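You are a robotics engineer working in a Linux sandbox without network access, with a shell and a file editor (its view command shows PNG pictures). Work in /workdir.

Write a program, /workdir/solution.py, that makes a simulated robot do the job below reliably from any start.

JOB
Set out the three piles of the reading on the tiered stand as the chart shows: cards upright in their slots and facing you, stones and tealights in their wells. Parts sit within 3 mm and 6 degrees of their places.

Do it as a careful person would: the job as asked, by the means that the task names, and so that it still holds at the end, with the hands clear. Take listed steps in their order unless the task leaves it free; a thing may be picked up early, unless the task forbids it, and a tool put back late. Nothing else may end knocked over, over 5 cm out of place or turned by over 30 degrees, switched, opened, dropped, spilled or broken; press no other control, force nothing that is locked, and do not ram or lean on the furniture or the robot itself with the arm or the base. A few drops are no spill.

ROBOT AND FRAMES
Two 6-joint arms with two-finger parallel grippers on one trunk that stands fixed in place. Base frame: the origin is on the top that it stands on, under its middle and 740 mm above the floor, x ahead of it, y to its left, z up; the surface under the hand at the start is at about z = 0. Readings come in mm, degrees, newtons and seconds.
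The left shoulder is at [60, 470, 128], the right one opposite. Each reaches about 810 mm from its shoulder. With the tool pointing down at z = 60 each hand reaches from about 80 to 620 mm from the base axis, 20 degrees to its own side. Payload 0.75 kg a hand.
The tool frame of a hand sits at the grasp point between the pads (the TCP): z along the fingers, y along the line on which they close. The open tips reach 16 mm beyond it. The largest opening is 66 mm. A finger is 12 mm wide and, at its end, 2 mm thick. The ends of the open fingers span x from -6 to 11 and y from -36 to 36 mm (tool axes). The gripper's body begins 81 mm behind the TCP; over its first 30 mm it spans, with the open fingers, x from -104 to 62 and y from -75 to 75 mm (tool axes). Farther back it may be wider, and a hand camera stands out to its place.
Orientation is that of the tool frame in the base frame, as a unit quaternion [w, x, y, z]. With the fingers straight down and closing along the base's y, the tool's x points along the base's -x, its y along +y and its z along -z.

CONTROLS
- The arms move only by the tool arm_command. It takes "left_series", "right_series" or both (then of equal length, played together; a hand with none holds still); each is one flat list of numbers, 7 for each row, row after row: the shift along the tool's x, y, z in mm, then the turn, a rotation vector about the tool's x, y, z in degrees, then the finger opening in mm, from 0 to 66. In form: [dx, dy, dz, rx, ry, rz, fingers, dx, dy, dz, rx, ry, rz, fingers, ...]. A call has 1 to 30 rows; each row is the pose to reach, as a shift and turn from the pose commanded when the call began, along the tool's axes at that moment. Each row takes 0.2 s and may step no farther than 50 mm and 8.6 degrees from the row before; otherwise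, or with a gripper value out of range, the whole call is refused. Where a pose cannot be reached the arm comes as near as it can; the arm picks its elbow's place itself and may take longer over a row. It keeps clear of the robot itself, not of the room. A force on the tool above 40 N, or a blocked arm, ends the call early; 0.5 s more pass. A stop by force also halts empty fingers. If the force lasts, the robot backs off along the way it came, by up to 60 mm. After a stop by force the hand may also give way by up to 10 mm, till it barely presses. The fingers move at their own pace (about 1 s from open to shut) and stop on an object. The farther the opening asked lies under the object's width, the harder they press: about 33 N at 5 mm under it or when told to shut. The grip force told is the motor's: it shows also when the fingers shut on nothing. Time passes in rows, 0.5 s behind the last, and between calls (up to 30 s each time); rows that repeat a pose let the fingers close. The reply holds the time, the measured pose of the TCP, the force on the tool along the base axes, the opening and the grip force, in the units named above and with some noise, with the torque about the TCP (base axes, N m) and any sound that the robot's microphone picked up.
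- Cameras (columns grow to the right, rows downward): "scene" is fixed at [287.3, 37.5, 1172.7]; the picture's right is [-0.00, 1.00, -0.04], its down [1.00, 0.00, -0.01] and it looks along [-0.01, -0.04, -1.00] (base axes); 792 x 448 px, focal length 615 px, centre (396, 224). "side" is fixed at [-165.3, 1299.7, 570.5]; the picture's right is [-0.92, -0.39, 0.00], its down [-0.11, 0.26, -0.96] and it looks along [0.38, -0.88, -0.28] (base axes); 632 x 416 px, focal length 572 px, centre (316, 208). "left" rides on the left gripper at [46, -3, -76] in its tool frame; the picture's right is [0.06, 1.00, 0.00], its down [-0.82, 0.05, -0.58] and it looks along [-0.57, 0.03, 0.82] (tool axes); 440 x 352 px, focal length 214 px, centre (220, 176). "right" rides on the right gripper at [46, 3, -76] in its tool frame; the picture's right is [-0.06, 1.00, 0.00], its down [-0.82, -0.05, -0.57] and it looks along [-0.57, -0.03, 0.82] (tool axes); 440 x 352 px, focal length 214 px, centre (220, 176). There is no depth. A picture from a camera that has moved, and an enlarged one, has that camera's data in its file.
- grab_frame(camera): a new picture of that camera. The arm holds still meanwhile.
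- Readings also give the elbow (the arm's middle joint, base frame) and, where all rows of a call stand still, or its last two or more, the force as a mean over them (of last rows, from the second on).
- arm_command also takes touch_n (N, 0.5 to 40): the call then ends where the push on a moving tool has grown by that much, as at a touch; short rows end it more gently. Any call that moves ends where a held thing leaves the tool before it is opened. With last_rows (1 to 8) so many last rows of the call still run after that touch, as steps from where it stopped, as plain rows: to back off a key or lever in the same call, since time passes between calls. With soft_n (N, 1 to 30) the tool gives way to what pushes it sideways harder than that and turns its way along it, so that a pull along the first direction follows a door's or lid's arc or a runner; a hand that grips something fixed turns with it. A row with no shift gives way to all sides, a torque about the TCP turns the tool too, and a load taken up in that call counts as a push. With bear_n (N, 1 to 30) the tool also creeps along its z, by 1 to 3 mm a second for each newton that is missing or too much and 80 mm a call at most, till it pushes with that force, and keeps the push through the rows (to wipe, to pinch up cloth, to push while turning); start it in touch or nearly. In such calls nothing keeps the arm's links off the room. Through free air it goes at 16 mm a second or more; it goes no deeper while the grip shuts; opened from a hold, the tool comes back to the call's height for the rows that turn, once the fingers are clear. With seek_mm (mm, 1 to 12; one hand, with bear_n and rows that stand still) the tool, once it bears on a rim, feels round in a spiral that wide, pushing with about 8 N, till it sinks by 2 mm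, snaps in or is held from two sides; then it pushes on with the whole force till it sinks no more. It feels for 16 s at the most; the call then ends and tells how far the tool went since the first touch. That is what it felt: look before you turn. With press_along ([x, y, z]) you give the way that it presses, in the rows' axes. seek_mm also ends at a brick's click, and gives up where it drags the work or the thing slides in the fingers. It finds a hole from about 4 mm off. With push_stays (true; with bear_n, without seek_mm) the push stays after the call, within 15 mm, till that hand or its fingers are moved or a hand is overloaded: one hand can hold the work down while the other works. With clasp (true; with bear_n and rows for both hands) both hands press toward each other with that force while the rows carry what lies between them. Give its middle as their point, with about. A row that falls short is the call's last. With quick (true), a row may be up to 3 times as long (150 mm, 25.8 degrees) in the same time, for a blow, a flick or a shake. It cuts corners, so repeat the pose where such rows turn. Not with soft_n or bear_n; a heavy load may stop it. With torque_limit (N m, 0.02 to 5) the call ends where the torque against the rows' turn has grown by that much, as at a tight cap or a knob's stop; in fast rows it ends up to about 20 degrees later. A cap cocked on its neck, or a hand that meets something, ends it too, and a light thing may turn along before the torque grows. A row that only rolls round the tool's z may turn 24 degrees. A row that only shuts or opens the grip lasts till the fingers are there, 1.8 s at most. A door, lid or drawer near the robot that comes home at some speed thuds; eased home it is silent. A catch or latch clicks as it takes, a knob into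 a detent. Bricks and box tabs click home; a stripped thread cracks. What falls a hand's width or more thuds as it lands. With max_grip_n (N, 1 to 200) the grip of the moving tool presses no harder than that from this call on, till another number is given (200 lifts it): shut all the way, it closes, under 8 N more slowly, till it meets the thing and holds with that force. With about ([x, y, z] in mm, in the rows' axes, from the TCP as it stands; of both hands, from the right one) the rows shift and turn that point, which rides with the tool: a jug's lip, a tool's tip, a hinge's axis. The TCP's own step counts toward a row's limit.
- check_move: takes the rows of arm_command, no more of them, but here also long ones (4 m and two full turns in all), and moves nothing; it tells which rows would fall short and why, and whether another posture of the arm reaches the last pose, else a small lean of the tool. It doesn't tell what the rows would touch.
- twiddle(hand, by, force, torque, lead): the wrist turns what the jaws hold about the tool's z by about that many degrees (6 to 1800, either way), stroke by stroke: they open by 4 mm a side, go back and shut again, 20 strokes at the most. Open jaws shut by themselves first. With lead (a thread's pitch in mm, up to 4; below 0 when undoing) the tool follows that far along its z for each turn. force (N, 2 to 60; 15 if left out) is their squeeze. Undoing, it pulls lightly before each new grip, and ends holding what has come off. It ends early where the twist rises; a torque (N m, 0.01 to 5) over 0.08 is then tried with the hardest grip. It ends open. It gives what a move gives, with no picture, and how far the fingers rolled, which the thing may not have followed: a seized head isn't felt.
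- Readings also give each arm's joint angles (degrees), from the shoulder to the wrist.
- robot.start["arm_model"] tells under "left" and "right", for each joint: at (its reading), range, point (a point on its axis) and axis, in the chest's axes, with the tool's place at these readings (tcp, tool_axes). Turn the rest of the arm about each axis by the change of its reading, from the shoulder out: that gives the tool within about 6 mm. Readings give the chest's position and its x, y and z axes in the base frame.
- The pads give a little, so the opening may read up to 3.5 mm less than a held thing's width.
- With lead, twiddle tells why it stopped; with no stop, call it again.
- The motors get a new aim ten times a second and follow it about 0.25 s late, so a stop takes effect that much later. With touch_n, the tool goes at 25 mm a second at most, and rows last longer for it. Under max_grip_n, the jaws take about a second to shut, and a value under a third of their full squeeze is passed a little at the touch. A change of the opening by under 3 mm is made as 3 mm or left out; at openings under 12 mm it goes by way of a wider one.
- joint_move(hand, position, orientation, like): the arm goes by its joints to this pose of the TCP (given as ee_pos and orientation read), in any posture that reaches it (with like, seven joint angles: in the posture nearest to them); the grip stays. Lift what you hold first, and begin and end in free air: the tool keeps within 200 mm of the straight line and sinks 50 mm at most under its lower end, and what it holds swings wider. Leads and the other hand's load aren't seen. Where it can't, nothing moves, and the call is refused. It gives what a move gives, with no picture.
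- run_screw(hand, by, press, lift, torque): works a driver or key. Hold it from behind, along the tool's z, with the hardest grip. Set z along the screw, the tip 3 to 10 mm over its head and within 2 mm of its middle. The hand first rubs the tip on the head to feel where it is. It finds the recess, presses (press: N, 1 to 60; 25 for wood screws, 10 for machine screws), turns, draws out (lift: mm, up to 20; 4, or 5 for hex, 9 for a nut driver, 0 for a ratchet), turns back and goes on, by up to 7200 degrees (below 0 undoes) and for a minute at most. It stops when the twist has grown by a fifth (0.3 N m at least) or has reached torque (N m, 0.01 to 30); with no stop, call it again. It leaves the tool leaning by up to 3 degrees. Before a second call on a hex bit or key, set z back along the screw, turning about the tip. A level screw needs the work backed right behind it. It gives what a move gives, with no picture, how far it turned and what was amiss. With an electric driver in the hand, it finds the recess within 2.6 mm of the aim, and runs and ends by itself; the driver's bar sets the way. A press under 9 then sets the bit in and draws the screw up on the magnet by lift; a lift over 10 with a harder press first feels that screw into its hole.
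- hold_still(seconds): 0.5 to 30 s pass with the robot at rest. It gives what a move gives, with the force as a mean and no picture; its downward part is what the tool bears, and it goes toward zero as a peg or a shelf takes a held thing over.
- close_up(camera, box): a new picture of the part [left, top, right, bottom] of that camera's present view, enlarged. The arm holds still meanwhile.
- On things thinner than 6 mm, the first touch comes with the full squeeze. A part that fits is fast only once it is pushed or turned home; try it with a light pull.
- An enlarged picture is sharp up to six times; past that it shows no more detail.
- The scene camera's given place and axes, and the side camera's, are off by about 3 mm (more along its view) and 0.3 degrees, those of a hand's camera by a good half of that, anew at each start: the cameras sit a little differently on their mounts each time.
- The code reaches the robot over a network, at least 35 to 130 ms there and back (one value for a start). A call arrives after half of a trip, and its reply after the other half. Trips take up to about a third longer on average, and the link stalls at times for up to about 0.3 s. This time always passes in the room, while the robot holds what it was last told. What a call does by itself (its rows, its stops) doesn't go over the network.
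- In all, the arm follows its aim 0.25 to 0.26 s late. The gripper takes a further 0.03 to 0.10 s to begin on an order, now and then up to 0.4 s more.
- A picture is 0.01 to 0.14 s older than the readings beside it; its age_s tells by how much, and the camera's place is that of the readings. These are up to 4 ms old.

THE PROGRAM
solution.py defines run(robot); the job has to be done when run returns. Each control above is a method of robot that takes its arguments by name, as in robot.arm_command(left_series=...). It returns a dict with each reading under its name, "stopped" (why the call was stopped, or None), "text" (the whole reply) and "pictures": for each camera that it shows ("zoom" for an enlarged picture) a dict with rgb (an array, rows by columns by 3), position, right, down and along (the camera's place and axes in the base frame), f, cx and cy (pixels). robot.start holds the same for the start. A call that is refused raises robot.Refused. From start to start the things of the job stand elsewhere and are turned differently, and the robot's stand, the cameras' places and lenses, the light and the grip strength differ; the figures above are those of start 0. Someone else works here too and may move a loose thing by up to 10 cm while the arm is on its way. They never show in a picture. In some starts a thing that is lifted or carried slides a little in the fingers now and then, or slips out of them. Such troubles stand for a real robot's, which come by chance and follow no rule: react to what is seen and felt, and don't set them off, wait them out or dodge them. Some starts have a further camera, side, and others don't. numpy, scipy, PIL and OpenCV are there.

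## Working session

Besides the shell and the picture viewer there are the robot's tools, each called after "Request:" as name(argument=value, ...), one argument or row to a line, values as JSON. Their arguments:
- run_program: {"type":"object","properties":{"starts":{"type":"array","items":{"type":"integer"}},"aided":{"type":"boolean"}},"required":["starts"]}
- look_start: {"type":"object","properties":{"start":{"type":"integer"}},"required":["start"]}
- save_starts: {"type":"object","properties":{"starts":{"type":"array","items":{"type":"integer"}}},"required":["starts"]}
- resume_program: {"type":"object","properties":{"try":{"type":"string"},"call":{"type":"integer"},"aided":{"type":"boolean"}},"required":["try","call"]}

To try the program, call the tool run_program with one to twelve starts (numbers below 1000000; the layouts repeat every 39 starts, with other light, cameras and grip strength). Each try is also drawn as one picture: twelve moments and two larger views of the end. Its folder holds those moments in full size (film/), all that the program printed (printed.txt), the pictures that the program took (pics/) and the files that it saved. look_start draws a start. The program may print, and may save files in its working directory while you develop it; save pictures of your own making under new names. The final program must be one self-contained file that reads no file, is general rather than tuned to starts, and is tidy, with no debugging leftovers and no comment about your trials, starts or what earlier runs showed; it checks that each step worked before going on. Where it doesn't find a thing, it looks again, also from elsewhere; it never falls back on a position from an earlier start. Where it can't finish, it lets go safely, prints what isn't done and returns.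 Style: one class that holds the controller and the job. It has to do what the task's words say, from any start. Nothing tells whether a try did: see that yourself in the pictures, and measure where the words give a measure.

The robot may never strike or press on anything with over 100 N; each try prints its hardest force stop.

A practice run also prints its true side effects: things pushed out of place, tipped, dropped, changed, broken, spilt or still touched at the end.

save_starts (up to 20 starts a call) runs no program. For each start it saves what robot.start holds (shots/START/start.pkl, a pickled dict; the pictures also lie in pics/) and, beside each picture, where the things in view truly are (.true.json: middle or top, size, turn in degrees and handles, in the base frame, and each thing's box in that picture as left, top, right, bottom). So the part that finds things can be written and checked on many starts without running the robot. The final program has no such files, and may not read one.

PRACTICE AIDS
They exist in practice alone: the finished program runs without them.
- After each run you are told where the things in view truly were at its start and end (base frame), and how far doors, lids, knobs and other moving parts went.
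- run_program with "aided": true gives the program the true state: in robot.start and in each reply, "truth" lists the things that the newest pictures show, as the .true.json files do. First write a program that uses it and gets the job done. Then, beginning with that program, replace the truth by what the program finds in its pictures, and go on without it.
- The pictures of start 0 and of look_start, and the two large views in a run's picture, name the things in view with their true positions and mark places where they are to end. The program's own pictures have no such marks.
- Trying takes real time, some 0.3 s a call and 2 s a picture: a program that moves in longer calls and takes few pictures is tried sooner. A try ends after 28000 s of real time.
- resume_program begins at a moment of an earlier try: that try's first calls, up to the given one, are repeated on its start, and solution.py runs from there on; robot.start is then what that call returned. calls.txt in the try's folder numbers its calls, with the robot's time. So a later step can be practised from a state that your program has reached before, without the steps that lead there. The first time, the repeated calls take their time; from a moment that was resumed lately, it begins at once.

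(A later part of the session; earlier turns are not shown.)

Request:
run_program(
  starts=[0,13,22,7],
  aided=true,
)

```text
start 0: the program ran to its end; ended at 4250 s after 3857 calls; force stops 2, the hardest at 46 N; side effects: none; picture: runs/019_start0/film.png
truly, at the start (base frame, mm): moon card middle [312.0, -345.0, 82.0], turned -90.0 degrees; flame card middle [282.0, 345.0, 82.0], turned -90.0 degrees; leaf card middle [382.0, 345.0, 82.0], turned -90.0 degrees; heart card middle [432.0, -345.0, 82.0], turned -90.0 degrees; sun card middle [252.0, -345.0, 82.0], turned -90.0 degrees; star card middle [432.0, 345.0, 82.0], turned -90.0 degrees; river card middle [332.0, 345.0, 82.0], turned -90.0 degrees; key card middle [372.0, -345.0, 82.0], turned -90.0 degrees; feather card middle [232.0, 345.0, 82.0], turned -90.0 degrees; jade marker middle [486.0, -107.0, 14.0], turned 76.0 degrees; yellow tealight middle [310.0, 231.0, 17.0], turned 137.0 degrees; rose quartz marker middle [235.0, 248.0, 30.0], turned 148.0 degrees; teal tealight middle [243.0, -237.0, 17.0], turned 90.0 degrees; lapis marker middle [506.0, 347.0, 21.0], turned -114.0 degrees; pink tealight middle [468.0, -173.0, 13.0], turned -48.0 degrees; sun cloth middle [439.0, 564.0, 25.0], its own corners [[325.0, 579.0, 54.0], [368.0, 530.0, 1.0], [598.0, 545.0, 15.0], [463.0, 706.0, 12.0]], 31% lying open
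truly, at the end (base frame, mm): moon card middle [376.0, 113.0, 138.0], turned -93.0 degrees; flame card middle [291.0, -130.0, 66.0], turned -92.0 degrees; leaf card middle [307.0, -7.0, 63.0], turned -94.0 degrees; heart card middle [323.0, 116.0, 113.0], turned -93.0 degrees; sun card middle [316.0, 0.0, 70.0], turned -58.0 degrees; star card middle [453.0, -13.0, 24.0], turned -93.0 degrees; river card middle [455.0, 3.0, 26.0], turned -91.0 degrees; key card middle [297.0, -5.0, 67.0], turned -94.0 degrees; feather card middle [302.0, -126.0, 63.0], turned -93.0 degrees; jade marker middle [226.0, 149.0, 40.0], turned 118.0 degrees; yellow tealight middle [224.0, 92.0, 30.0], turned 105.0 degrees; rose quartz marker middle [220.0, 31.0, 40.0], turned -156.0 degrees; teal tealight middle [217.0, -26.0, 30.0], turned 23.0 degrees; lapis marker middle [214.0, -86.0, 40.0], turned 133.0 degrees; pink tealight middle [211.0, -143.0, 30.0], turned 40.0 degrees; sun cloth middle [439.0, 564.0, 25.0], its own corners [[325.0, 579.0, 54.0], [368.0, 530.0, 1.0], [598.0, 545.0, 15.0], [463.0, 706.0, 12.0]], 31% lying open
the middle card of pile 3 is not to be seen
the middle card of pile 3 is not to be seen
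the middle card of pile 3 is not to be seen
the middle card of pile 3 is not to be seen
the top card of pile 3 is not to be seen
the top card of pile 3 is not to be seen
the top card of pile 3 is not to be seen
the top card of pile 3 is not to be seen
the top card of pile 3 is not to be seen
the top card of pile 3 is not to be seen
the low card of pile 1 is not to be seen
the low card of pile 1 is not to be seen
the low card of pile 1 is not to be seen
the low card of pile 1 is not to be seen
the low card of pile 1 is not to be seen
the low card of pile 1 is not to be seen
the low card of pile 2 is not to be seen
the low card of pile 2 is not to be seen
the low card of pile 2 is not to be seen
the low card of pile 2 is not to be seen
the low card of pile 2 is not to be seen
the low card of pile 2 is not to be seen
the middle card of pile 2 is not to be seen
the middle card of pile 2 is not to be seen
the middle card of pile 2 is not to be seen
the middle card of pile 2 is not to be seen
the middle card of pile 2 is not to be seen
the middle card of pile 2 is not to be seen
the top card of pile 2 is not to be seen
the top card of pile 2 is not to be seen
the top card of pile 2 is not to be seen
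the top card of pile 2 is not to be seen
the top card of pile 2 is not to be seen
the top card of pile 2 is not to be seen
the low card of pile 3 is not to be seen
the low card of pile 3 is not to be seen
the low card of pile 3 is not to be seen
the low card of pile 3 is not to be seen
the low card of pile 3 is not to be seen
the low card of pile 3 is not to be seen
the middle card of pile 3 is not to be seen
the middle card of pile 3 is not to be seen
the middle card of pile 3 is not to be seen
the middle card of pile 3 is not to be seen
the middle card of pile 3 is not to be seen
the middle card of pile 3 is not to be seen
the top card of pile 3 is not to be seen
the top card of pile 3 is not to be seen
the top card of pile 3 is not to be seen
the top card of pile 3 is not to be seen
the top card of pile 3 is not to be seen
the top card of pile 3 is not to be seen
Not done: the teal tealight of pile 2
Not done: the low card of pile 1
Not done: the low card of pile 2
Not done: the middle card of pile 2
Not done: the top card of pile 2
Not done: the low card of pile 3
Not done: the middle card of pile 3
Not done: the top card of pile 3
calls 3857 pics 602 t 4250 real 6733 cpu 109

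start 13: the program ran to its end; ended at 1292 s after 818 calls; force stops 0; side effects: none; picture: runs/019_start13/film.png
truly, at the start (base frame, mm): moon card middle [312.0, -345.0, 82.0], turned -90.0 degrees; flame card middle [282.0, 345.0, 82.0], turned -90.0 degrees; leaf card middle [382.0, 345.0, 82.0], turned -90.0 degrees; heart card middle [432.0, -345.0, 82.0], turned -90.0 degrees; sun card middle [252.0, -345.0, 82.0], turned -90.0 degrees; star card middle [432.0, 345.0, 82.0], turned -90.0 degrees; river card middle [332.0, 345.0, 82.0], turned -90.0 degrees; key card middle [372.0, -345.0, 82.0], turned -90.0 degrees; feather card middle [232.0, 345.0, 82.0], turned -90.0 degrees; jade marker middle [495.0, -170.0, 14.0], turned 84.0 degrees; yellow tealight middle [389.0, 241.0, 17.0], turned 178.0 degrees; rose quartz marker middle [194.0, 225.0, 30.0], turned 19.0 degrees; teal tealight middle [337.0, -262.0, 17.0], turned 85.0 degrees; lapis marker middle [486.0, 149.0, 14.0], turned -91.0 degrees; pink tealight middle [454.0, -74.0, 17.0], turned -16.0 degrees; tiered stand middle [291.0, 0.0, 46.0], turned -90.0 degrees
truly, at the end (base frame, mm): moon card middle [378.0, 118.0, 138.0], turned -90.0 degrees; flame card middle [370.0, -1.0, 138.0], turned -90.0 degrees; leaf card middle [376.0, -119.0, 138.0], turned -90.0 degrees; heart card middle [336.0, 119.0, 113.0], turned -90.0 degrees; sun card middle [331.0, -1.0, 113.0], turned -90.0 degrees; star card middle [328.0, -119.0, 113.0], turned -90.0 degrees; river card middle [289.0, 117.0, 88.0], turned -90.0 degrees; key card middle [288.0, -1.0, 88.0], turned -90.0 degrees; feather card middle [288.0, -116.0, 88.0], turned -90.0 degrees; jade marker middle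 [226.0, 150.0, 40.0], turned 60.0 degrees; yellow tealight middle [226.0, 90.0, 30.0], turned -122.0 degrees; rose quartz marker middle [226.0, 31.0, 40.0], turned -1.0 degrees; teal tealight middle [227.0, -26.0, 30.0], turned 97.0 degrees; lapis marker middle [227.0, -86.0, 40.0], turned -165.0 degrees; pink tealight middle [226.0, -144.0, 30.0], turned -13.0 degrees; sun cloth middle [439.0, 564.0, 25.0], its own corners [[325.0, 579.0, 54.0], [368.0, 530.0, 1.0], [599.0, 545.0, 15.0], [464.0, 706.0, 12.0]], 31% lying open
the fingers have missed the teal tealight of pile 2
the green stone of pile 1 has been moved
calls 818 pics 161 t 1292 real 1259 cpu 43

start 22: the program ran to its end; ended at 2863 s after 2440 calls; force stops 0; side effects: none; picture: runs/019_start22/film.png
truly, at the start (base frame, mm): moon card middle [312.0, -445.0, 82.0], turned -90.0 degrees; flame card middle [282.0, 245.0, 82.0], turned -90.0 degrees; leaf card middle [382.0, 245.0, 82.0], turned -90.0 degrees; heart card middle [432.0, -445.0, 82.0], turned -90.0 degrees; sun card middle [252.0, -445.0, 82.0], turned -90.0 degrees; star card middle [432.0, 245.0, 82.0], turned -90.0 degrees; river card middle [332.0, 245.0, 82.0], turned -90.0 degrees; key card middle [372.0, -445.0, 82.0], turned -90.0 degrees; feather card middle [232.0, 245.0, 82.0], turned -90.0 degrees; jade marker middle [335.0, -366.0, 30.0], turned -105.0 degrees; yellow tealight middle [277.0, 142.0, 17.0], turned -123.0 degrees; rose quartz marker middle [385.0, 133.0, 30.0], turned 124.0 degrees; teal tealight middle [446.0, -220.0, 17.0], turned 124.0 degrees; lapis marker middle [494.0, 191.0, 21.0], turned 60.0 degrees; pink tealight middle [462.0, -317.0, 16.0], turned -147.0 degrees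; sun cloth middle [439.0, 464.0, 25.0], its own corners [[325.0, 479.0, 54.0], [368.0, 430.0, 1.0], [598.0, 445.0, 15.0], [463.0, 606.0, 12.0]], 31% lying open
truly, at the end (base frame, mm): moon card middle [415.0, 9.0, 138.0], turned -96.0 degrees; flame card middle [359.0, -125.0, 78.0], turned -103.0 degrees; leaf card middle [262.0, -61.0, 63.0], turned -99.0 degrees; heart card middle [261.0, -55.0, 64.0], turned -98.0 degrees; sun card middle [360.0, -117.0, 80.0], turned -104.0 degrees; star card middle [350.0, -222.0, 113.0], turned -96.0 degrees; river card middle [168.0, -52.0, 16.0], turned -97.0 degrees; key card middle [231.0, -93.0, 60.0], turned -94.0 degrees; feather card middle [308.0, -217.0, 88.0], turned -96.0 degrees; jade marker middle [265.0, 56.0, 40.0], turned -50.0 degrees; yellow tealight middle [260.0, -2.0, 30.0], turned -69.0 degrees; rose quartz marker middle [255.0, -62.0, 40.0], turned -112.0 degrees; teal tealight middle [249.0, -119.0, 30.0], turned 150.0 degrees; lapis marker middle [244.0, -178.0, 40.0], turned 145.0 degrees; pink tealight middle [239.0, -236.0, 30.0], turned 84.0 degrees; sun cloth middle [439.0, 464.0, 25.0], its own corners [[325.0, 479.0, 54.0], [368.0, 430.0, 1.0], [598.0, 445.0, 15.0], [463.0, 606.0, 12.0]], 31% lying open
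of pile 2 is not to be seen
the middle card of pile 2 is not to be seen
the middle card of pile 2 is not to be seen
the middle card of pile 2 is not to be seen
the middle card of pile 2 is not to be seen
the middle card of pile 2 is not to be seen
the top card of pile 2 is not to be seen
the top card of pile 2 is not to be seen
the top card of pile 2 is not to be seen
the top card of pile 2 is not to be seen
the top card of pile 2 is not to be seen
the top card of pile 2 is not to be seen
the top card of pile 3 is not to be seen
the top card of pile 3 is not to be seen
the top card of pile 3 is not to be seen
the top card of pile 3 is not to be seen
the top card of pile 3 is not to be seen
the top card of pile 3 is not to be seen
the low card of pile 1 is not to be seen
the low card of pile 1 is not to be seen
the low card of pile 1 is not to be seen
the low card of pile 1 is not to be seen
the low card of pile 1 is not to be seen
the low card of pile 1 is not to be seen
the middle card of pile 1 is not to be seen
the middle card of pile 1 is not to be seen
the middle card of pile 1 is not to be seen
the middle card of pile 1 is not to be seen
the middle card of pile 1 is not to be seen
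the middle card of pile 1 is not to be seen
the low card of pile 2 is not to be seen
the low card of pile 2 is not to be seen
the low card of pile 2 is not to be seen
the low card of pile 2 is not to be seen
the low card of pile 2 is not to be seen
the low card of pile 2 is not to be seen
the middle card of pile 2 is not to be seen
the middle card of pile 2 is not to be seen
the middle card of pile 2 is not to be seen
the middle card of pile 2 is not to be seen
the middle card of pile 2 is not to be seen
the middle card of pile 2 is not to be seen
the top card of pile 2 is not to be seen
the top card of pile 2 is not to be seen
the top card of pile 2 is not to be seen
the top card of pile 2 is not to be seen
the top card of pile 2 is not to be seen
the top card of pile 2 is not to be seen
the top card of pile 3 is not to be seen
the top card of pile 3 is not to be seen
the top card of pile 3 is not to be seen
the top card of pile 3 is not to be seen
the top card of pile 3 is not to be seen
the top card of pile 3 is not to be seen
Not done: the low card of pile 1
Not done: the middle card of pile 1
Not done: the low card of pile 2
Not done: the middle card of pile 2
Not done: the top card of pile 2
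Not done: the top card of pile 3
calls 2440 pics 387 t 2862 real 4397 cpu 76

start 7: the program ran to its end; ended at 1797 s after 936 calls; force stops 0; side effects: none; picture: runs/019_start7/film.png
truly, at the start (base frame, mm): moon card middle [312.0, -345.0, 82.0], turned -90.0 degrees; flame card middle [282.0, 345.0, 82.0], turned -90.0 degrees; leaf card middle [382.0, 345.0, 82.0], turned -90.0 degrees; heart card middle [432.0, -345.0, 82.0], turned -90.0 degrees; sun card middle [252.0, -345.0, 82.0], turned -90.0 degrees; star card middle [432.0, 345.0, 82.0], turned -90.0 degrees; river card middle [332.0, 345.0, 82.0], turned -90.0 degrees; key card middle [372.0, -345.0, 82.0], turned -90.0 degrees; feather card middle [232.0, 345.0, 82.0], turned -90.0 degrees; jade marker middle [427.0, -193.0, 30.0], turned 179.0 degrees; yellow tealight middle [323.0, 237.0, 17.0], turned 90.0 degrees; rose quartz marker middle [244.0, 217.0, 30.0], turned -27.0 degrees; teal tealight middle [445.0, -81.0, 17.0], turned 22.0 degrees; lapis marker middle [606.0, 241.0, 21.0], turned -14.0 degrees; pink tealight middle [246.0, -259.0, 17.0], turned -90.0 degrees; tiered stand middle [291.0, 0.0, 46.0], turned -90.0 degrees
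truly, at the end (base frame, mm): moon card middle [371.0, 119.0, 138.0], turned -90.0 degrees; flame card middle [371.0, 1.0, 138.0], turned -90.0 degrees; leaf card middle [372.0, -117.0, 138.0], turned -90.0 degrees; heart card middle [438.0, -269.0, 23.0], turned -68.0 degrees; sun card middle [331.0, -1.0, 113.0], turned -90.0 degrees; star card middle [330.0, -117.0, 113.0], turned -90.0 degrees; river card middle [289.0, 117.0, 88.0], turned -90.0 degrees; key card middle [368.0, -345.0, 82.0], turned -90.0 degrees; feather card middle [289.0, -117.0, 88.0], turned -90.0 degrees; jade marker middle [427.0, -193.0, 30.0], turned 179.0 degrees; yellow tealight middle [226.0, 90.0, 30.0], turned 89.0 degrees; rose quartz marker middle [226.0, 30.0, 40.0], turned -28.0 degrees; teal tealight middle [226.0, -26.0, 30.0], turned 62.0 degrees; lapis marker middle [227.0, -88.0, 40.0], turned 46.0 degrees; pink tealight middle [226.0, -144.0, 30.0], turned -168.0 degrees; sun cloth middle [439.0, 564.0, 25.0], its own corners [[325.0, 579.0, 54.0], [368.0, 530.0, 1.0], [599.0, 545.0, 15.0], [464.0, 706.0, 12.0]], 31% lying open
has been moved
the blue stone of pile 3 has been moved
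the blue stone of pile 3 has been moved
the blue stone of pile 3 has been moved
the right arm was stopped in row 9 (right hand): the held thing left the tool; the commanded pose is now the measured one
the middle card of pile 1 is not where it was
the middle card of pile 1 is not to be seen
the middle card of pile 1 is not to be seen
the middle card of pile 1 is not to be seen
the middle card of pile 1 is not to be seen
the low card of pile 2 is not where it was
the low card of pile 2 is not to be seen
the low card of pile 2 is not to be seen
the low card of pile 2 is not to be seen
the low card of pile 2 is not to be seen
the low card of pile 2 is not to be seen
the middle card of pile 1 is not to be seen
the middle card of pile 1 is not to be seen
the middle card of pile 1 is not to be seen
the middle card of pile 1 is not to be seen
the middle card of pile 1 is not to be seen
the middle card of pile 1 is not to be seen
the low card of pile 2 is not to be seen
the low card of pile 2 is not to be seen
the low card of pile 2 is not to be seen
the low card of pile 2 is not to be seen
the low card of pile 2 is not to be seen
the low card of pile 2 is not to be seen
the green stone of pile 1 is not where it seemed to be
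the green stone of pile 1 is not to be seen
the green stone of pile 1 is not to be seen
the green stone of pile 1 is not to be seen
the green stone of pile 1 is not where it seemed to be
the green stone of pile 1 is not where it seemed to be
the middle card of pile 1 is not to be seen
the middle card of pile 1 is not to be seen
the middle card of pile 1 is not to be seen
the middle card of pile 1 is not to be seen
the middle card of pile 1 is not to be seen
the middle card of pile 1 is not to be seen
the low card of pile 2 is not to be seen
the low card of pile 2 is not to be seen
the low card of pile 2 is not to be seen
the low card of pile 2 is not to be seen
the low card of pile 2 is not to be seen
the low card of pile 2 is not to be seen
the green stone of pile 1 is not where it seemed to be
the green stone of pile 1 is not to be seen
the green stone of pile 1 is not to be seen
the green stone of pile 1 is not where it seemed to be
the green stone of pile 1 is not where it seemed to be
the green stone of pile 1 is not where it seemed to be
Not done: the middle card of pile 1
Not done: the low card of pile 2
Not done: the green stone of pile 1
calls 936 pics 281 t 1797 real 1575 cpu 79
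```

```bash
cd /workdir && ls && wc -l src/* dev/*.py && cat b.sh && cat dev/n.sh
```

```text
__pycache__
b.sh
dev
pics
runs
shots
solution.py
src
start0
view
   329 src/a_geom.py
   237 src/b_edges.py
   237 src/c_find.py
   315 src/d_motion.py
   422 src/e_look.py
   258 src/f_handle.py
    97 src/g_job.py
    19 dev/an.py
     9 dev/an2.py
    30 dev/arm.py
    40 dev/ba.py
    40 dev/ba0.py
    47 dev/ba2.py
    46 dev/base.py
    23 dev/chart.py
    19 dev/chart2.py
    27 dev/col.py
    76 dev/dbg.py
    23 dev/e1.py
    26 dev/e2.py
    31 dev/e3.py
    17 dev/e4.py
    33 dev/e5.py
    33 dev/e6.py
     5 dev/ed.py
    15 dev/exp1.py
    35 dev/exp2.py
    32 dev/exp3.py
   128 dev/fit.py
     1 dev/full.py
    16 dev/grip.py
    19 dev/kin.py
    17 dev/lg.py
    10 dev/mont.py
    18 dev/mount.py
    28 dev/off.py
    21 dev/rect.py
    26 dev/servo.py
    11 dev/stub.py
     8 dev/surv.py
    10 dev/survey.py
    15 dev/t10.py
    15 dev/t11.py
    25 dev/t12.py
     8 dev/t13.py
    12 dev/t14.py
    12 dev/t15.py
    23 dev/t16.py
    15 dev/t2.py
    18 dev/t3.py
    21 dev/t4.py
    36 dev/t5.py
    26 dev/t6.py
    14 dev/t7.py
    56 dev/t8.py
     9 dev/t9.py
     8 dev/t_chart.py
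    13 dev/t_stand.py
    17 dev/tru.py
  3177 total
#!/bin/bash
cd /workdir; cat src/[a-z]_*.py > solution.py
if [ -n "$1" ]; then cat dev/dbg.py dev/$1.py >> solution.py; fi
python3 -m py_compile solution.py && wc -l solution.py
#!/bin/bash
# notes without the bulk: n.sh run [pattern]
grep -E "${2:-==|PRINT|REPLY|lean|seated|off true}" /workdir/runs/$1*/notes.txt -h | sed 's/np.float64//g; s/  */ /g' | cut -c1-190
```

```bash
cd /workdir && cat src/a_geom.py src/b_edges.py
```

```text
"""Set out a three-pile card reading on the tiered stand, as its chart shows.

Lengths are in mm and angles in degrees.  A pose is a 4 x 4 matrix in the base
frame.  Joint angles run from the shoulder to the tool and are the true ones,
that is, the readings plus the offsets found by looking at the stand.
"""

from functools import partial
from itertools import product
from types import SimpleNamespace as Record

import cv2
import numpy as np
from scipy.linalg import block_diag
from scipy.optimize import least_squares, linear_sum_assignment
from scipy.sparse.csgraph import dijkstra
from scipy.spatial.transform import Rotation

# The stand, in its own frame: origin on the table under its middle.
MAT_TOP, MAT_FRONT, MAT_BACK, MAT_HALF_WIDTH = 9.0, -121.0, 164.0, 410.0
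STAND_FRONT, STAND_BACK, STAND_HALF_WIDTH = -102.9, 103.1, 182.7
TRAY_TOP = 27.0
STEP_START, STEP_DEPTH = -24.0, 42.0
STEP_TOPS, STEP_NAMES = (33.0, 58.0, 83.0), ("low", "middle", "top")
PILE_YS = (118.0, 0.0, -118.0)
SLOT_HALF_LENGTH, SLOT_DEPTH = 50.0, 16.0
WELL_X = -64.7
WELLS = {"stone": Record(y=31.0, radius=15.2, depth=8.0),
         "tealight": Record(y=-26.9, radius=20.8, depth=5.0)}

# The loose things, in their own frames: origin in the middle of the foot.
CARD_WIDTH, CARD_HEIGHT = 97.0, 142.0
RACK_FLOOR, RACK_DEPTH = 11.0, 18.0
PRINT_SCALE = np.array([1.0, 0.99, 0.99])
HALF_SIZES = {"card": (0.5, CARD_WIDTH / 2, CARD_HEIGHT / 2),
              "stone": (14.5, 14.5, 21.0), "tealight": (19.5, 19.5, 7.5)}
# Radius and height of the rings that outline a stone, and the wax of a tealight.
PROFILES = {"stone": [(13.1, 0), (14.1, 1.5), (14.4, 6), (14.6, 14), (14.6, 21), (13.4, 27),
                      (12.1, 32), (9.0, 37), (6.3, 40.5), (3.5, 42)],
            "tealight": [(18.2, 14.3)]}
# Redness and blueness, against the grey mat, of the parts and of what lies around them.
PART_COLOURS = {("green", "stone"): (-0.39, -0.33), ("pink", "stone"): (0.18, 0.02),
                ("blue", "stone"): (-0.12, 0.55), ("yellow", "tealight"): (0.13, -1.07),
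                ("teal", "tealight"): (-0.91, -0.04), ("pink", "tealight"): (0.62, 0.30)}
OTHER_COLOURS = [(0.0, 0.0), (0.08, -0.15), (0.16, -0.31), (0.34, -0.41), (0.3, -0.25),
                 (0.55, -0.45), (0.2, -0.5)]

# The chart, in its own frame: origin in the middle of its lower edge.
CHART_WIDTH, CHART_HEIGHT, CHART_LEAN = 421.0, 302.0, 30.2
CHART_COLUMNS, CHART_ROWS = (117.5, 1.0, -115.5), (89.8, 157.5, 225.1)
THUMBNAIL_SIZE = np.array([0.0, 42.8, 63.3])
CHART_SPOTS = {"stone": (-2.0, 36.0), "tealight": (-57.0, 36.0)}

# The arms.
UPPER_ARM, ELBOW_SET, FOREARM, HAND = 305.94, 11.31, 300.0, 199.75
JOINT_LOW = np.array([-120.0, -70.0, 30.0, -150.0, 12.0, -168.0])
JOINT_HIGH = np.array([120.0, 64.0, 160.0, 150.0, 116.0, 168.0])
WIDEST = 66.0
UP = np.array([0.0, 0.0, 1.0])


class Trouble(Exception):
    """A step did not work out."""


# --------------------------------------------------------------------------
# Frames

def turn(axis, angle):
    """Rotation matrices about the x (0), y (1) or z (2) axis."""
    angle = np.radians(angle)
    matrix = np.zeros(np.shape(angle) + (3, 3))
    i, j = (axis + 1) % 3, (axis + 2) % 3
    matrix[..., axis, axis] = 1
    matrix[..., i, i] = matrix[..., j, j] = np.cos(angle)
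    matrix[..., j, i] = np.sin(angle)
    matrix[..., i, j] = -np.sin(angle)
    return matrix


def heading(pose):
    return np.degrees(np.arctan2(pose[1, 0], pose[0, 0]))


def rotation(vector):
    return Rotation.from_rotvec(vector, degrees=True).as_matrix()


def rotation_vector(matrix):
    return Rotation.from_matrix(matrix).as_rotvec(degrees=True)


def frame(origin=(0, 0, 0), axes=np.eye(3)):
    origin, axes = np.asarray(origin, float), np.asarray(axes, float)
    pose = np.zeros(np.broadcast_shapes(origin.shape[:-1], axes.shape[:-2]) + (4, 4))
    pose[..., :3, :3], pose[..., :3, 3], pose[..., 3, 3] = axes, origin, 1
    return pose


def invert(pose):
    return np.linalg.inv(pose)


def place(pose, points):
    """Points of a pose's frame, in the frame that the pose is given in."""
    return np.asarray(points, float) @ pose[:3, :3].T + pose[:3, 3]


def shifted(pose, shift):
    return frame(pose[..., :3, 3] + shift, pose[..., :3, :3])


def nudged(pose, change):
    """A pose shifted and turned along its own axes by six numbers."""
    return pose @ frame(change[:3], rotation(change[3:]))


def difference(pose, other):
    """The six numbers by which pose is nudged to give other."""
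    step = invert(pose) @ other
    return np.r_[step[:3, 3], rotation_vector(step[:3, :3])]


def unit(vectors):
    vectors = np.asarray(vectors, float)
    return vectors / (np.linalg.norm(vectors, axis=-1, keepdims=True) + 1e-12)


def angle_between(a, b):
    return np.degrees(np.arccos(np.clip((unit(a) * unit(b)).sum(-1), -1, 1)))


def swing(a, b):
    """The least rotation that takes direction a to direction b."""
    return rotation(unit(np.cross(a, b)) * angle_between(a, b)[..., None])


def pointing_down(yaw, tilt=0.0):
    """Tool axes for fingers that point down, tilted about their closing line."""
    return turn(2, yaw) @ turn(1, 180.0 + np.asarray(tilt))


# --------------------------------------------------------------------------
# Arm kinematics

def linkage(shoulder, q):
    """Elbow, wrist and tool pose for joint angles of shape (..., 6)."""
    base = turn(2, q[..., 0])
    elbow = shoulder + UPPER_ARM * (base @ turn(1, q[..., 1] + ELBOW_SET))[..., 2]
    forearm = base @ turn(1, q[..., 1] + q[..., 2] - 90)
    wrist = elbow + FOREARM * forearm[..., 0]
    axes = forearm @ turn(0, q[..., 3]) @ turn(1, q[..., 4] + 90) @ turn(2, q[..., 5])
    return elbow, wrist, frame(wrist + HAND * axes[..., 2], axes)


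def forward(shoulder, q):
    return linkage(shoulder, q)[2]


def inverse(shoulder, tool):
    """Joint angles, elbow up and wrist bent down, for tool poses."""
    reach = tool[..., :3, 3] - HAND * tool[..., :3, 2] - shoulder
    out, up = np.hypot(reach[..., 0], reach[..., 1]), reach[..., 2]
    span = np.hypot(out, up)
    cosine = (UPPER_ARM ** 2 + span ** 2 - FOREARM ** 2) / (2 * UPPER_ARM * span)
    upper = np.arctan2(out, up) - np.arccos(np.clip(cosine, -1, 1))
    dip = np.degrees(np.arctan2(UPPER_ARM * np.cos(upper) - up, out - UPPER_ARM * np.sin(upper)))
    base = np.degrees(np.arctan2(reach[..., 1], reach[..., 0]))
    lift = np.degrees(upper) - ELBOW_SET
    hand = np.swapaxes(turn(2, base) @ turn(1, dip), -1, -2) @ tool[..., :3, :3] @ turn(1, -90.0)
    wrist = np.degrees([np.arctan2(hand[..., 1, 0], -hand[..., 2, 0]),
                        np.arccos(np.clip(hand[..., 0, 0], -1, 1)),
                        np.arctan2(hand[..., 0, 1], hand[..., 0, 2])])
    return np.stack([base, lift, dip + 90 - lift, *wrist], axis=-1)


def in_range(q):
    return ((q >= JOINT_LOW) & (q <= JOINT_HIGH)).all(-1)


def shoulder_load(q):
    """Gravity's torque on the shoulder, as a share of that at full stretch."""
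    upper = np.sin(np.radians(q[..., 1] + ELBOW_SET))
    lower = np.cos(np.radians(q[..., 1] + q[..., 2] - 90))
    hand = forward(np.zeros(3), q * [0, 1, 1, 1, 1, 1])[..., 0, 2]
    return 0.585 * upper + 0.355 * lower + 0.06 * hand


def joint_loads(q):
    """Gravity's torque on each joint, as a share of its most, less its usual share."""
    roll, pitch = np.radians(q[..., 3]), np.radians(q[..., 4])
    dip = np.radians(q[..., 1] + q[..., 2] - 90)
    loads = np.zeros(q.shape)
    loads[..., 1] = shoulder_load(q) - 0.7
    loads[..., 2] = np.cos(dip) - 0.8
    loads[..., 3] = -np.cos(dip) * np.sin(roll) * np.sin(pitch)
    loads[..., 4] = np.cos(dip) * np.cos(roll) * np.cos(pitch) - np.sin(dip) * np.sin(pitch)
    return loads


def droop(q):
    """How far each joint comes to rest from its command, friction aside."""
    sag = np.zeros(q.shape)
    sag[..., 1] = 1.6 * shoulder_load(q) + 0.08
    sag[..., 2] = 0.5
    sag[..., 4] = 0.1
    return sag


def friction(q):
    """How far each joint trails its command."""
    lag = np.zeros(q.shape) + [0.3, 0.0, 0.38, 0.11, 0.11, 0.18]
    lag[..., 1] = 0.15 + 0.75 * np.abs(shoulder_load(q))
    return lag


# --------------------------------------------------------------------------
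# Bodies: the robot is a set of balls (x, y, z, radius), the room a set of solids.

def gripper_balls(width, padding=0.0):
    """The fingers, and the body of the gripper grown by padding."""
    fingers, body = [], [(53, 0, -78, 15), (-5, 0, -112, 32), (-42, 0, -112, 22),
                         (0, 0, -150, 30), (0, 0, -195, 34)]
    for side in (-1, 1):
        for z in (14.5, 10, 4, -4, -14, -27, -42, -58):
            back = min(16 - z, 56)
            radius, half = max(1.5, 1 + 0.195 * back), 6 + 0.3 * back
            fingers += [(x + 1, side * (width / 2 + radius), z, radius)
                        for x in (radius - half, 0, half - radius)]
        body += [(x, side * y, -84, 16) for x in (-8, 8) for y in (12, 37, 62)]
        body += [(x, side * 12, z, 13) for x in (-95, -66) for z in (-101, -124)]
    return np.vstack([fingers, np.add(body, [0, 0, 0, padding])])


def thing_balls(kind):
    if kind == "card":
        across = np.linspace(-0.5, 0.5, 8) * (CARD_WIDTH - 2)
        return np.array([(0, y, z, 1) for y in across
                         for z in np.linspace(1, CARD_HEIGHT - 1, 11)
                         if z < 2 or abs(y) == across[-1]])
    if kind == "stone":
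        return np.array([(0, 0, 13, 14.5), (0, 0, 29, 13)], float)
    around = np.radians(np.arange(0, 360, 45))
    return np.array([(12 * np.cos(a), 12 * np.sin(a), 7.5, 7.5) for a in around])


def arm_balls(shoulder, q, hand_balls):
    """All balls of an arm for joint angles of shape (n, 6), as (n, balls, 4)."""
    elbow, wrist, tool = linkage(shoulder, q)
    along = np.linspace(0, 1, 7)[:-1, None]
    corner = shoulder + FOREARM * (turn(2, q[:, 0]) @ turn(1, q[:, 1]))[..., 2]
    centres = [hand_balls[:, :3] @ np.swapaxes(tool[:, :3, :3], 1, 2) + tool[:, None, :3, 3],
               elbow[:, None] + along * (wrist - elbow)[:, None], corner[:, None],
               elbow[:, None] + along[1:4] * (shoulder - elbow)[:, None]]
    radii = np.r_[hand_balls[:, 3], [36] * 10]
    centres = np.concatenate(centres, axis=1)
    return np.dstack([centres, np.broadcast_to(radii, centres.shape[:2])])


def solid(pose, low, high, round_=False):
    """A box, or the cylinder within it, by two corners in a pose's frame."""
    low, high = np.asarray(low, float), np.asarray(high, float)
    return Record(pose=pose @ frame((low + high) / 2), half=(high - low) / 2, round=round_)


def thing_solid(kind, pose, slack=0.0):
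    x, y, z = HALF_SIZES[kind]
    return solid(pose, (-x - slack, -y - slack, 0), (x + slack, y + slack, 2 * z + slack),
                 kind != "card")


def stand_solids(stand):
    solids = [solid(stand, (STAND_FRONT, -STAND_HALF_WIDTH, -20),
                    (STEP_START, STAND_HALF_WIDTH, TRAY_TOP))]
    for i, top in enumerate(STEP_TOPS):
        solids.append(solid(stand, (STEP_START + i * STEP_DEPTH, -STAND_HALF_WIDTH, -20),
                            (STEP_START + (i + 1) * STEP_DEPTH, STAND_HALF_WIDTH, top)))
    return solids


def clearance(balls, solids):
    """The least gap to any solid, for each set in balls of shape (n, balls, 4)."""
    gap = np.full(len(balls), 1e3)
    centres, radii = balls[..., :3], balls[..., 3]
    low, high = centres.min((0, 1)), centres.max((0, 1))
    for body in solids:
        extent = np.abs(body.pose[:3, :3]) @ body.half + 80
        if (body.pose[:3, 3] + extent < low).any() or (body.pose[:3, 3] - extent > high).any():
            continue
        x, y, z = np.moveaxis(np.abs((centres - body.pose[:3, 3]) @ body.pose[:3, :3]), -1, 0)
        if body.round:
            out = [np.hypot(x, y) - body.half[0], z - body.half[2]]
        else:
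            out = [x - body.half[0], y - body.half[1], z - body.half[2]]
        outside = np.sqrt(sum(np.maximum(part, 0) ** 2 for part in out))
        inside = np.minimum(np.maximum.reduce(out), 0)
        gap = np.minimum(gap, (outside + inside - radii).min(1))
    return gap


def ball_clearance(balls, others):
    """The least gap to the big balls of another arm."""
    mine, others = balls[:, balls[0, :, 3] > 10], others[others[:, 3] > 4]
    squares = ((mine[..., :3] ** 2).sum(-1)[..., None] + (others[:, :3] ** 2).sum(-1)
               - 2 * mine[..., :3] @ others[:, :3].T)
    return (np.sqrt(np.maximum(squares, 0)) - mine[..., 3:] - others[:, 3]).min((1, 2))


def hidden(eye, points, solids, balls=()):
    """Which points a solid or a ball hides from the eye."""
    result = np.zeros(len(points), bool)
    for body in solids:
        local = invert(body.pose)
        start = place(local, points)
        ray = place(local, eye) - start + 1e-9
        half = np.where(body.half > 3, body.half - 2, body.half)
        a, b = (-half - start) / ray, (half - start) / ray
        enter, leave = np.minimum(a, b).max(1), np.maximum(a, b).min(1)
        result |= (enter < leave) & (leave > 0) & (enter < 1)
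    if len(balls):
        centres, radii = balls[:, :3] - eye, 1.35 * balls[:, 3] + 1
        ahead = np.linalg.norm(centres, axis=1) > radii + 2
        centres, radii = centres[ahead], radii[ahead]
        length = np.linalg.norm(points - eye, axis=1, keepdims=True)
        along = (points - eye) @ centres.T / length
        near = (centres ** 2).sum(1) - along ** 2 < radii ** 2
        result |= (near & (along > 0) & (along < length)).any(1)
    return result


# --------------------------------------------------------------------------
# Pictures and edge models

BRIGHTNESS, WARMTH, LIKENESS = 0, 1, 2


def make_view(picture, pose, balls):
    """A picture with its camera's pose and the robot's balls at that moment."""
    smooth = cv2.GaussianBlur(picture["rgb"].astype(np.float32), (0, 0), 0.7)
    logs = np.log(smooth + 8)
    tones = np.dstack([np.log(smooth.mean(2) + 8), 1.2 * (logs[..., 0] - logs[..., 2]),
                       np.zeros_like(logs[..., 0])])
    return Record(rgb=smooth, tones=tones, pose=pose, balls=balls, f=picture["f"], zoom=1.0,
                  centre=np.array([picture["cx"], picture["cy"]]) - 0.5,
                  size=np.array(smooth.shape[1::-1]))


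def given_pose(picture):
    left, _, right = np.linalg.svd(np.transpose([picture[k] for k in ("right", "down", "along")]))
    return frame(picture["position"], left @ right)


def project(view, points):
    local = (points - view.pose[:3, 3]) @ view.pose[:3, :3]
    return view.centre + view.f * local[..., :2] / np.maximum(local[..., 2:], 1e-3)


def rays(view, pixels):
    flat = (np.asarray(pixels, float) - view.centre) / view.f
    return unit(np.concatenate([flat, np.ones_like(flat[..., :1])], axis=-1) @ view.pose[:3, :3].T)


def on_level(view, pixels, z):
    """Where the rays through pixels meet the level z."""
    eye, directions = view.pose[:3, 3], rays(view, pixels)
    return eye + directions * (z - eye[2]) / directions[..., 2:]


def sample(image, pixels):
    """The image at pixels of shape (rows, columns, 2)."""
    pixels = np.clip(pixels, -9, 9999).astype(np.float32)
    return cv2.remap(image, pixels[..., 0], pixels[..., 1], cv2.INTER_CUBIC,
                     borderMode=cv2.BORDER_REPLICATE)


def in_picture(view, points, border=3):
    pixels = project(view, points)
    return ((pixels > border) & (pixels < view.size - 1 - border)).all(-1)


def seen(view, points, solids=()):
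    return in_picture(view, points) & ~hidden(view.pose[:3, 3], points, solids, view.balls)


def edge(a, b, dark, tone, step=8.0, trim=4.0):
    """Rows of point, direction, direction of the lower tone, and kind of tone."""
    a, b = np.array(a, float), np.array(b, float)
    length = np.linalg.norm(b - a)
    places = np.linspace(trim, length - trim, max(3, round(length / step)))
    return np.array([[*(a + unit(b - a) * s), *unit(b - a), *dark, tone] for s in places])


def moved_edges(pose, edges):
    axes = pose[:3, :3]
    return np.c_[place(pose, edges[:, :3]), edges[:, 3:6] @ axes.T, edges[:, 6:9] @ axes.T,
                 edges[:, 9]]


def stand_edges():
    """Slots and wells are dark; the outline is warm wood against the grey mat."""
    edges, half, sides = [], SLOT_HALF_LENGTH, (-STAND_HALF_WIDTH, STAND_HALF_WIDTH)
    for i, top in enumerate(STEP_TOPS):
        start = STEP_START + i * STEP_DEPTH
        x = start + STEP_DEPTH / 2
        for y in PILE_YS:
            edges += [edge((x + dx, y - half, top + dz), (x + dx, y + half, top + dz),
                           (-np.sign(dx), 0, 0), BRIGHTNESS)
                      for dx, dz in ((1.4, -1.4), (-1.8, -0.6))]
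            edges += [edge((x - 0.8, y + end, top - 2), (x + 1.2, y + end, top - 2),
                           (0, -np.sign(end), 0), BRIGHTNESS, trim=0.8) for end in (-half, half)]
        edges += [edge((start, y, top - 2.2), (start + STEP_DEPTH, y, top - 2.2),
                       (0, np.sign(y), 0), WARMTH, 4) for y in sides]
    edges += [edge((STAND_FRONT, y, TRAY_TOP - 2.2), (STEP_START, y, TRAY_TOP - 2.2),
                   (0, np.sign(y), 0), WARMTH, 4) for y in sides]
    edges += [edge((x, sides[0], z - 2.2), (x, sides[1], z - 2.2), (np.sign(x), 0, 0), WARMTH)
              for x, z in ((STAND_FRONT, TRAY_TOP), (STAND_BACK, STEP_TOPS[-1]))]
    for y in PILE_YS:
        for well in WELLS.values():
            for axes in turn(2, np.arange(0, 360, 15)):
                point = (WELL_X, y + well.y, TRAY_TOP - 1.65) + well.radius * axes[:, 0]
                edges.append([[*point, *axes[:, 1], *-axes[:, 0], BRIGHTNESS]])
    return np.vstack(edges)


def lay_edges(view, edges, solids):
    """Pixels of the edges, their normals toward the lower tone, and which are seen."""
    points, eye = edges[:, :3], view.pose[:3, 3]
    pixels = project(view, points)
    along = unit(project(view, points + 0.5 * edges[:, 3:6]) - pixels)
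    normals = along[:, ::-1] * [-1, 1]
    normals *= np.sign(((project(view, points + 0.5 * edges[:, 6:9]) - pixels) * normals)
                       .sum(1, keepdims=True))
    outline = (edges[:, 9] != WARMTH) | (((eye - points) * edges[:, 6:9]).sum(1) < -2)
    return pixels, normals, outline & seen(view, points, solids)


def match_edges(view, edges, solids, radius):
    """For each visible edge point, the nearest fitting step in the picture."""
    pixels, normals, shown = lay_edges(view, edges, solids)
    index = np.flatnonzero(shown)
    pixels, normals = pixels[index], normals[index]
    if not len(index):
        return Record(index=index, pixels=pixels, normals=normals, weights=np.zeros(0))
    steps = np.arange(-radius - 1, radius + 1.01, 0.5)
    rows = np.arange(len(index))
    tones = sample(view.tones, pixels[:, None] + steps[:, None] * normals[:, None])
    tones = tones[rows, :, edges[index, 9].astype(int)]
    falls, steps = tones[:, :-2] - tones[:, 2:], steps[1:-1]
    best = (falls * np.exp(-0.5 * (steps / radius) ** 2))[:, 1:-1].argmax(1) + 1
    before, peak, after = (falls[rows, best + k] for k in (-1, 0, 1))
    curve = np.minimum(before - 2 * peak + after, -1e-6)
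    offsets = steps[best] + 0.25 * np.clip((before - after) / curve, -2, 2)
    weights = np.clip((peak - 0.025) / 0.06, 0, 1) * (peak >= np.maximum(before, after) - 0.003)
    return Record(index=index, pixels=pixels + offsets[:, None] * normals, normals=normals,
                  weights=weights)


def fit_edges(views, model, pose, spread, radii, solids=(), tolerance=0.7, aim=1e-3, start=None):
    """Refine the pose of an edge model, searching each of the radii in turn.

    The model is an array of edges, or a function that gives one for a view and a
    pose.  The pose may be off by about spread (six numbers), each camera's aim by
    about aim degrees.  The search begins at start, if that is given.
    """
    first, pose = pose, pose if start is None else start
    views = [Record(**vars(view)) for view in views]
    spread = np.r_[spread, np.repeat([np.radians(aim) * view.f for view in views], 2)]
    prior, shifts = np.diag(1 / spread ** 2), np.zeros(2 * len(views))
    for radius in radii:
        edges = [model(view, pose) if callable(model) else model for view in views]
        matches = [match_edges(view, moved_edges(pose, own), solids, radius)
                   for view, own in zip(views, edges)]
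        weights = np.concatenate([match.weights for match in matches])
        normals = block_diag(*[match.normals for match in matches])

        def misses(at):
            return np.concatenate([
                ((project(view, place(at, own[match.index, :3])) - match.pixels)
                 * match.normals).sum(1) for view, own, match in zip(views, edges, matches)])

        for _ in range(4):
            miss = misses(pose)
            slopes = np.transpose([misses(nudged(pose, d)) - miss for d in 0.01 * np.eye(6)])
            slopes = np.hstack([slopes / 0.01, normals])
            scale = max(0.6 * tolerance, radius / 4)
            trust = 2 * weights / tolerance ** 2 / (1 + (miss / scale) ** 2) ** 2
            information = slopes.T @ (slopes * trust[:, None])
            pull = slopes.T @ (trust * miss) + prior @ np.r_[difference(first, pose), shifts]
            step = -np.linalg.solve(information + prior, pull)
            pose, shifts = nudged(pose, step[:6]), shifts + step[6:]
            for view, shift in zip(views, step[6:].reshape(-1, 2)):
                view.centre = view.centre + shift
    good = (weights > 0.3) & (np.abs(miss) < tolerance)
    return Record(pose=pose, information=information[:6, :6], count=good.sum(),
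                  share=good.sum() / max(len(good), 1))


def best_shift(view, edges, solids, reach):
    """The shift in pixels, up to reach, that lays the edges best on the picture."""
    if not hasattr(view, "slopes"):
        tones = cv2.GaussianBlur(view.tones, (0, 0), 0.8)
        slopes = np.stack([cv2.Sobel(tones, -1, 1, 0), cv2.Sobel(tones, -1, 0, 1)], axis=-1) / 8
        slopes /= np.linalg.norm(slopes, axis=-1, keepdims=True) + 0.04
        view.slopes = np.pad(slopes.transpose(2, 3, 0, 1), [(0, 0)] * 2 + [(60, 60)] * 2)
    pixels, normals, shown = lay_edges(view, edges, solids)
    score = np.zeros((2 * reach + 1,) * 2, np.float32)
    for (u, v), normal, tone in zip(pixels[shown].round().astype(int) + 60, normals[shown],
                                    edges[shown, 9].astype(int)):
        patch = view.slopes[tone, :, v - reach:v + reach + 1, u - reach:u + reach + 1]
        score -= normal[0] * patch[0] + normal[1] * patch[1]
    v, u = np.unravel_index(score.argmax(), score.shape)
    return score.max(), np.array([u, v]) - reach


def resect(view, edges, solids, doubt):
    """The camera's true pose from known edges; its aim may be off by doubt degrees."""
    first, best = view.pose, (-np.inf, view.pose)
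    aims = (-3, 0, 3) if doubt > 3 else (0,)
    rolls = np.arange(-doubt, doubt + 0.1, 1.5) if doubt > 1 else (0,)
    reach = int(min(12, 4 + 8 * doubt) * view.zoom)
    for change in product(aims, aims, rolls):
        view.pose = first @ frame(axes=rotation(change))
        score, (u, v) = best_shift(view, edges[::2], solids, reach)
        if score > best[0]:
            best = score, view.pose @ frame(axes=rotation(np.degrees([v, -u, 0]) / view.f))
    view.pose = guess = best[1]
    fit = fit_edges([view], moved_edges(invert(guess), edges), guess @ invert(first) @ guess,
                    [6 * doubt] * 3 + [1.2 * doubt] * 3, (6, 4, 3, 2, 2)[int(doubt <= 1):], solids,
                    start=guess)
    view.pose = first
    fit.pose = guess @ invert(fit.pose) @ guess
    return fit


def plan_grid(xs, ys, z):
    x, y = np.meshgrid(xs, ys, indexing="ij")
    return np.dstack([x, y, np.full(x.shape, z)])


def find_stand(view):
    """The pose of the stand, a warm oblong on a grey mat, in a picture from above."""
    grid = plan_grid(np.arange(40, 640, 3.0), np.arange(-520, 520, 3.0), 45.0)
    warmth = sample(view.tones[..., WARMTH], project(view, grid))
    warmth = np.where(in_picture(view, grid), warmth, np.median(warmth)).astype(np.float32)
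    local = plan_grid(np.arange(-171, 172, 3.0), np.arange(-240, 241, 3.0), 0.0)
    best = (-np.inf, None)
    for yaw in range(-20, 21, 2):
        x, y, _ = np.moveaxis(np.abs(local @ turn(2, yaw)), -1, 0)
        out = np.maximum(x + STAND_FRONT, y - STAND_HALF_WIDTH)
        inner, ring = (out < 0) & (out > -30), (out > 0) & (out < 24)
        contrast = cv2.filter2D(warmth, -1, inner / inner.sum() - ring / ring.sum())
        where = np.unravel_index(contrast.argmax(), contrast.shape)
        if contrast.max() > best[0]:
            best = contrast.max(), frame(grid[where] * [1, 1, 0], turn(2, yaw))
    rough, edges, best = best[1], stand_edges(), (-np.inf, None)
    size = (view.pose[2, 3] - 45) / view.f
    for yaw in np.arange(-4, 4.1, 1.0):
        pose = rough @ frame(axes=turn(2, yaw))
        score, shift = best_shift(view, moved_edges(pose, edges), stand_solids(pose),
                                  int(24 / size))
        if score > best[0]:
            best = score, shifted(pose, size * (view.pose[:3, :2] @ shift) * [1, 1, 0])
    fit = fit_edges([view], edges, best[1], (10, 10, 6, 0.4, 0.4, 2), (4, 3, 2, 2),
                    stand_solids(best[1]))
    return frame(fit.pose[:3, 3] * [1, 1, 0], turn(2, heading(fit.pose))), fit
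```

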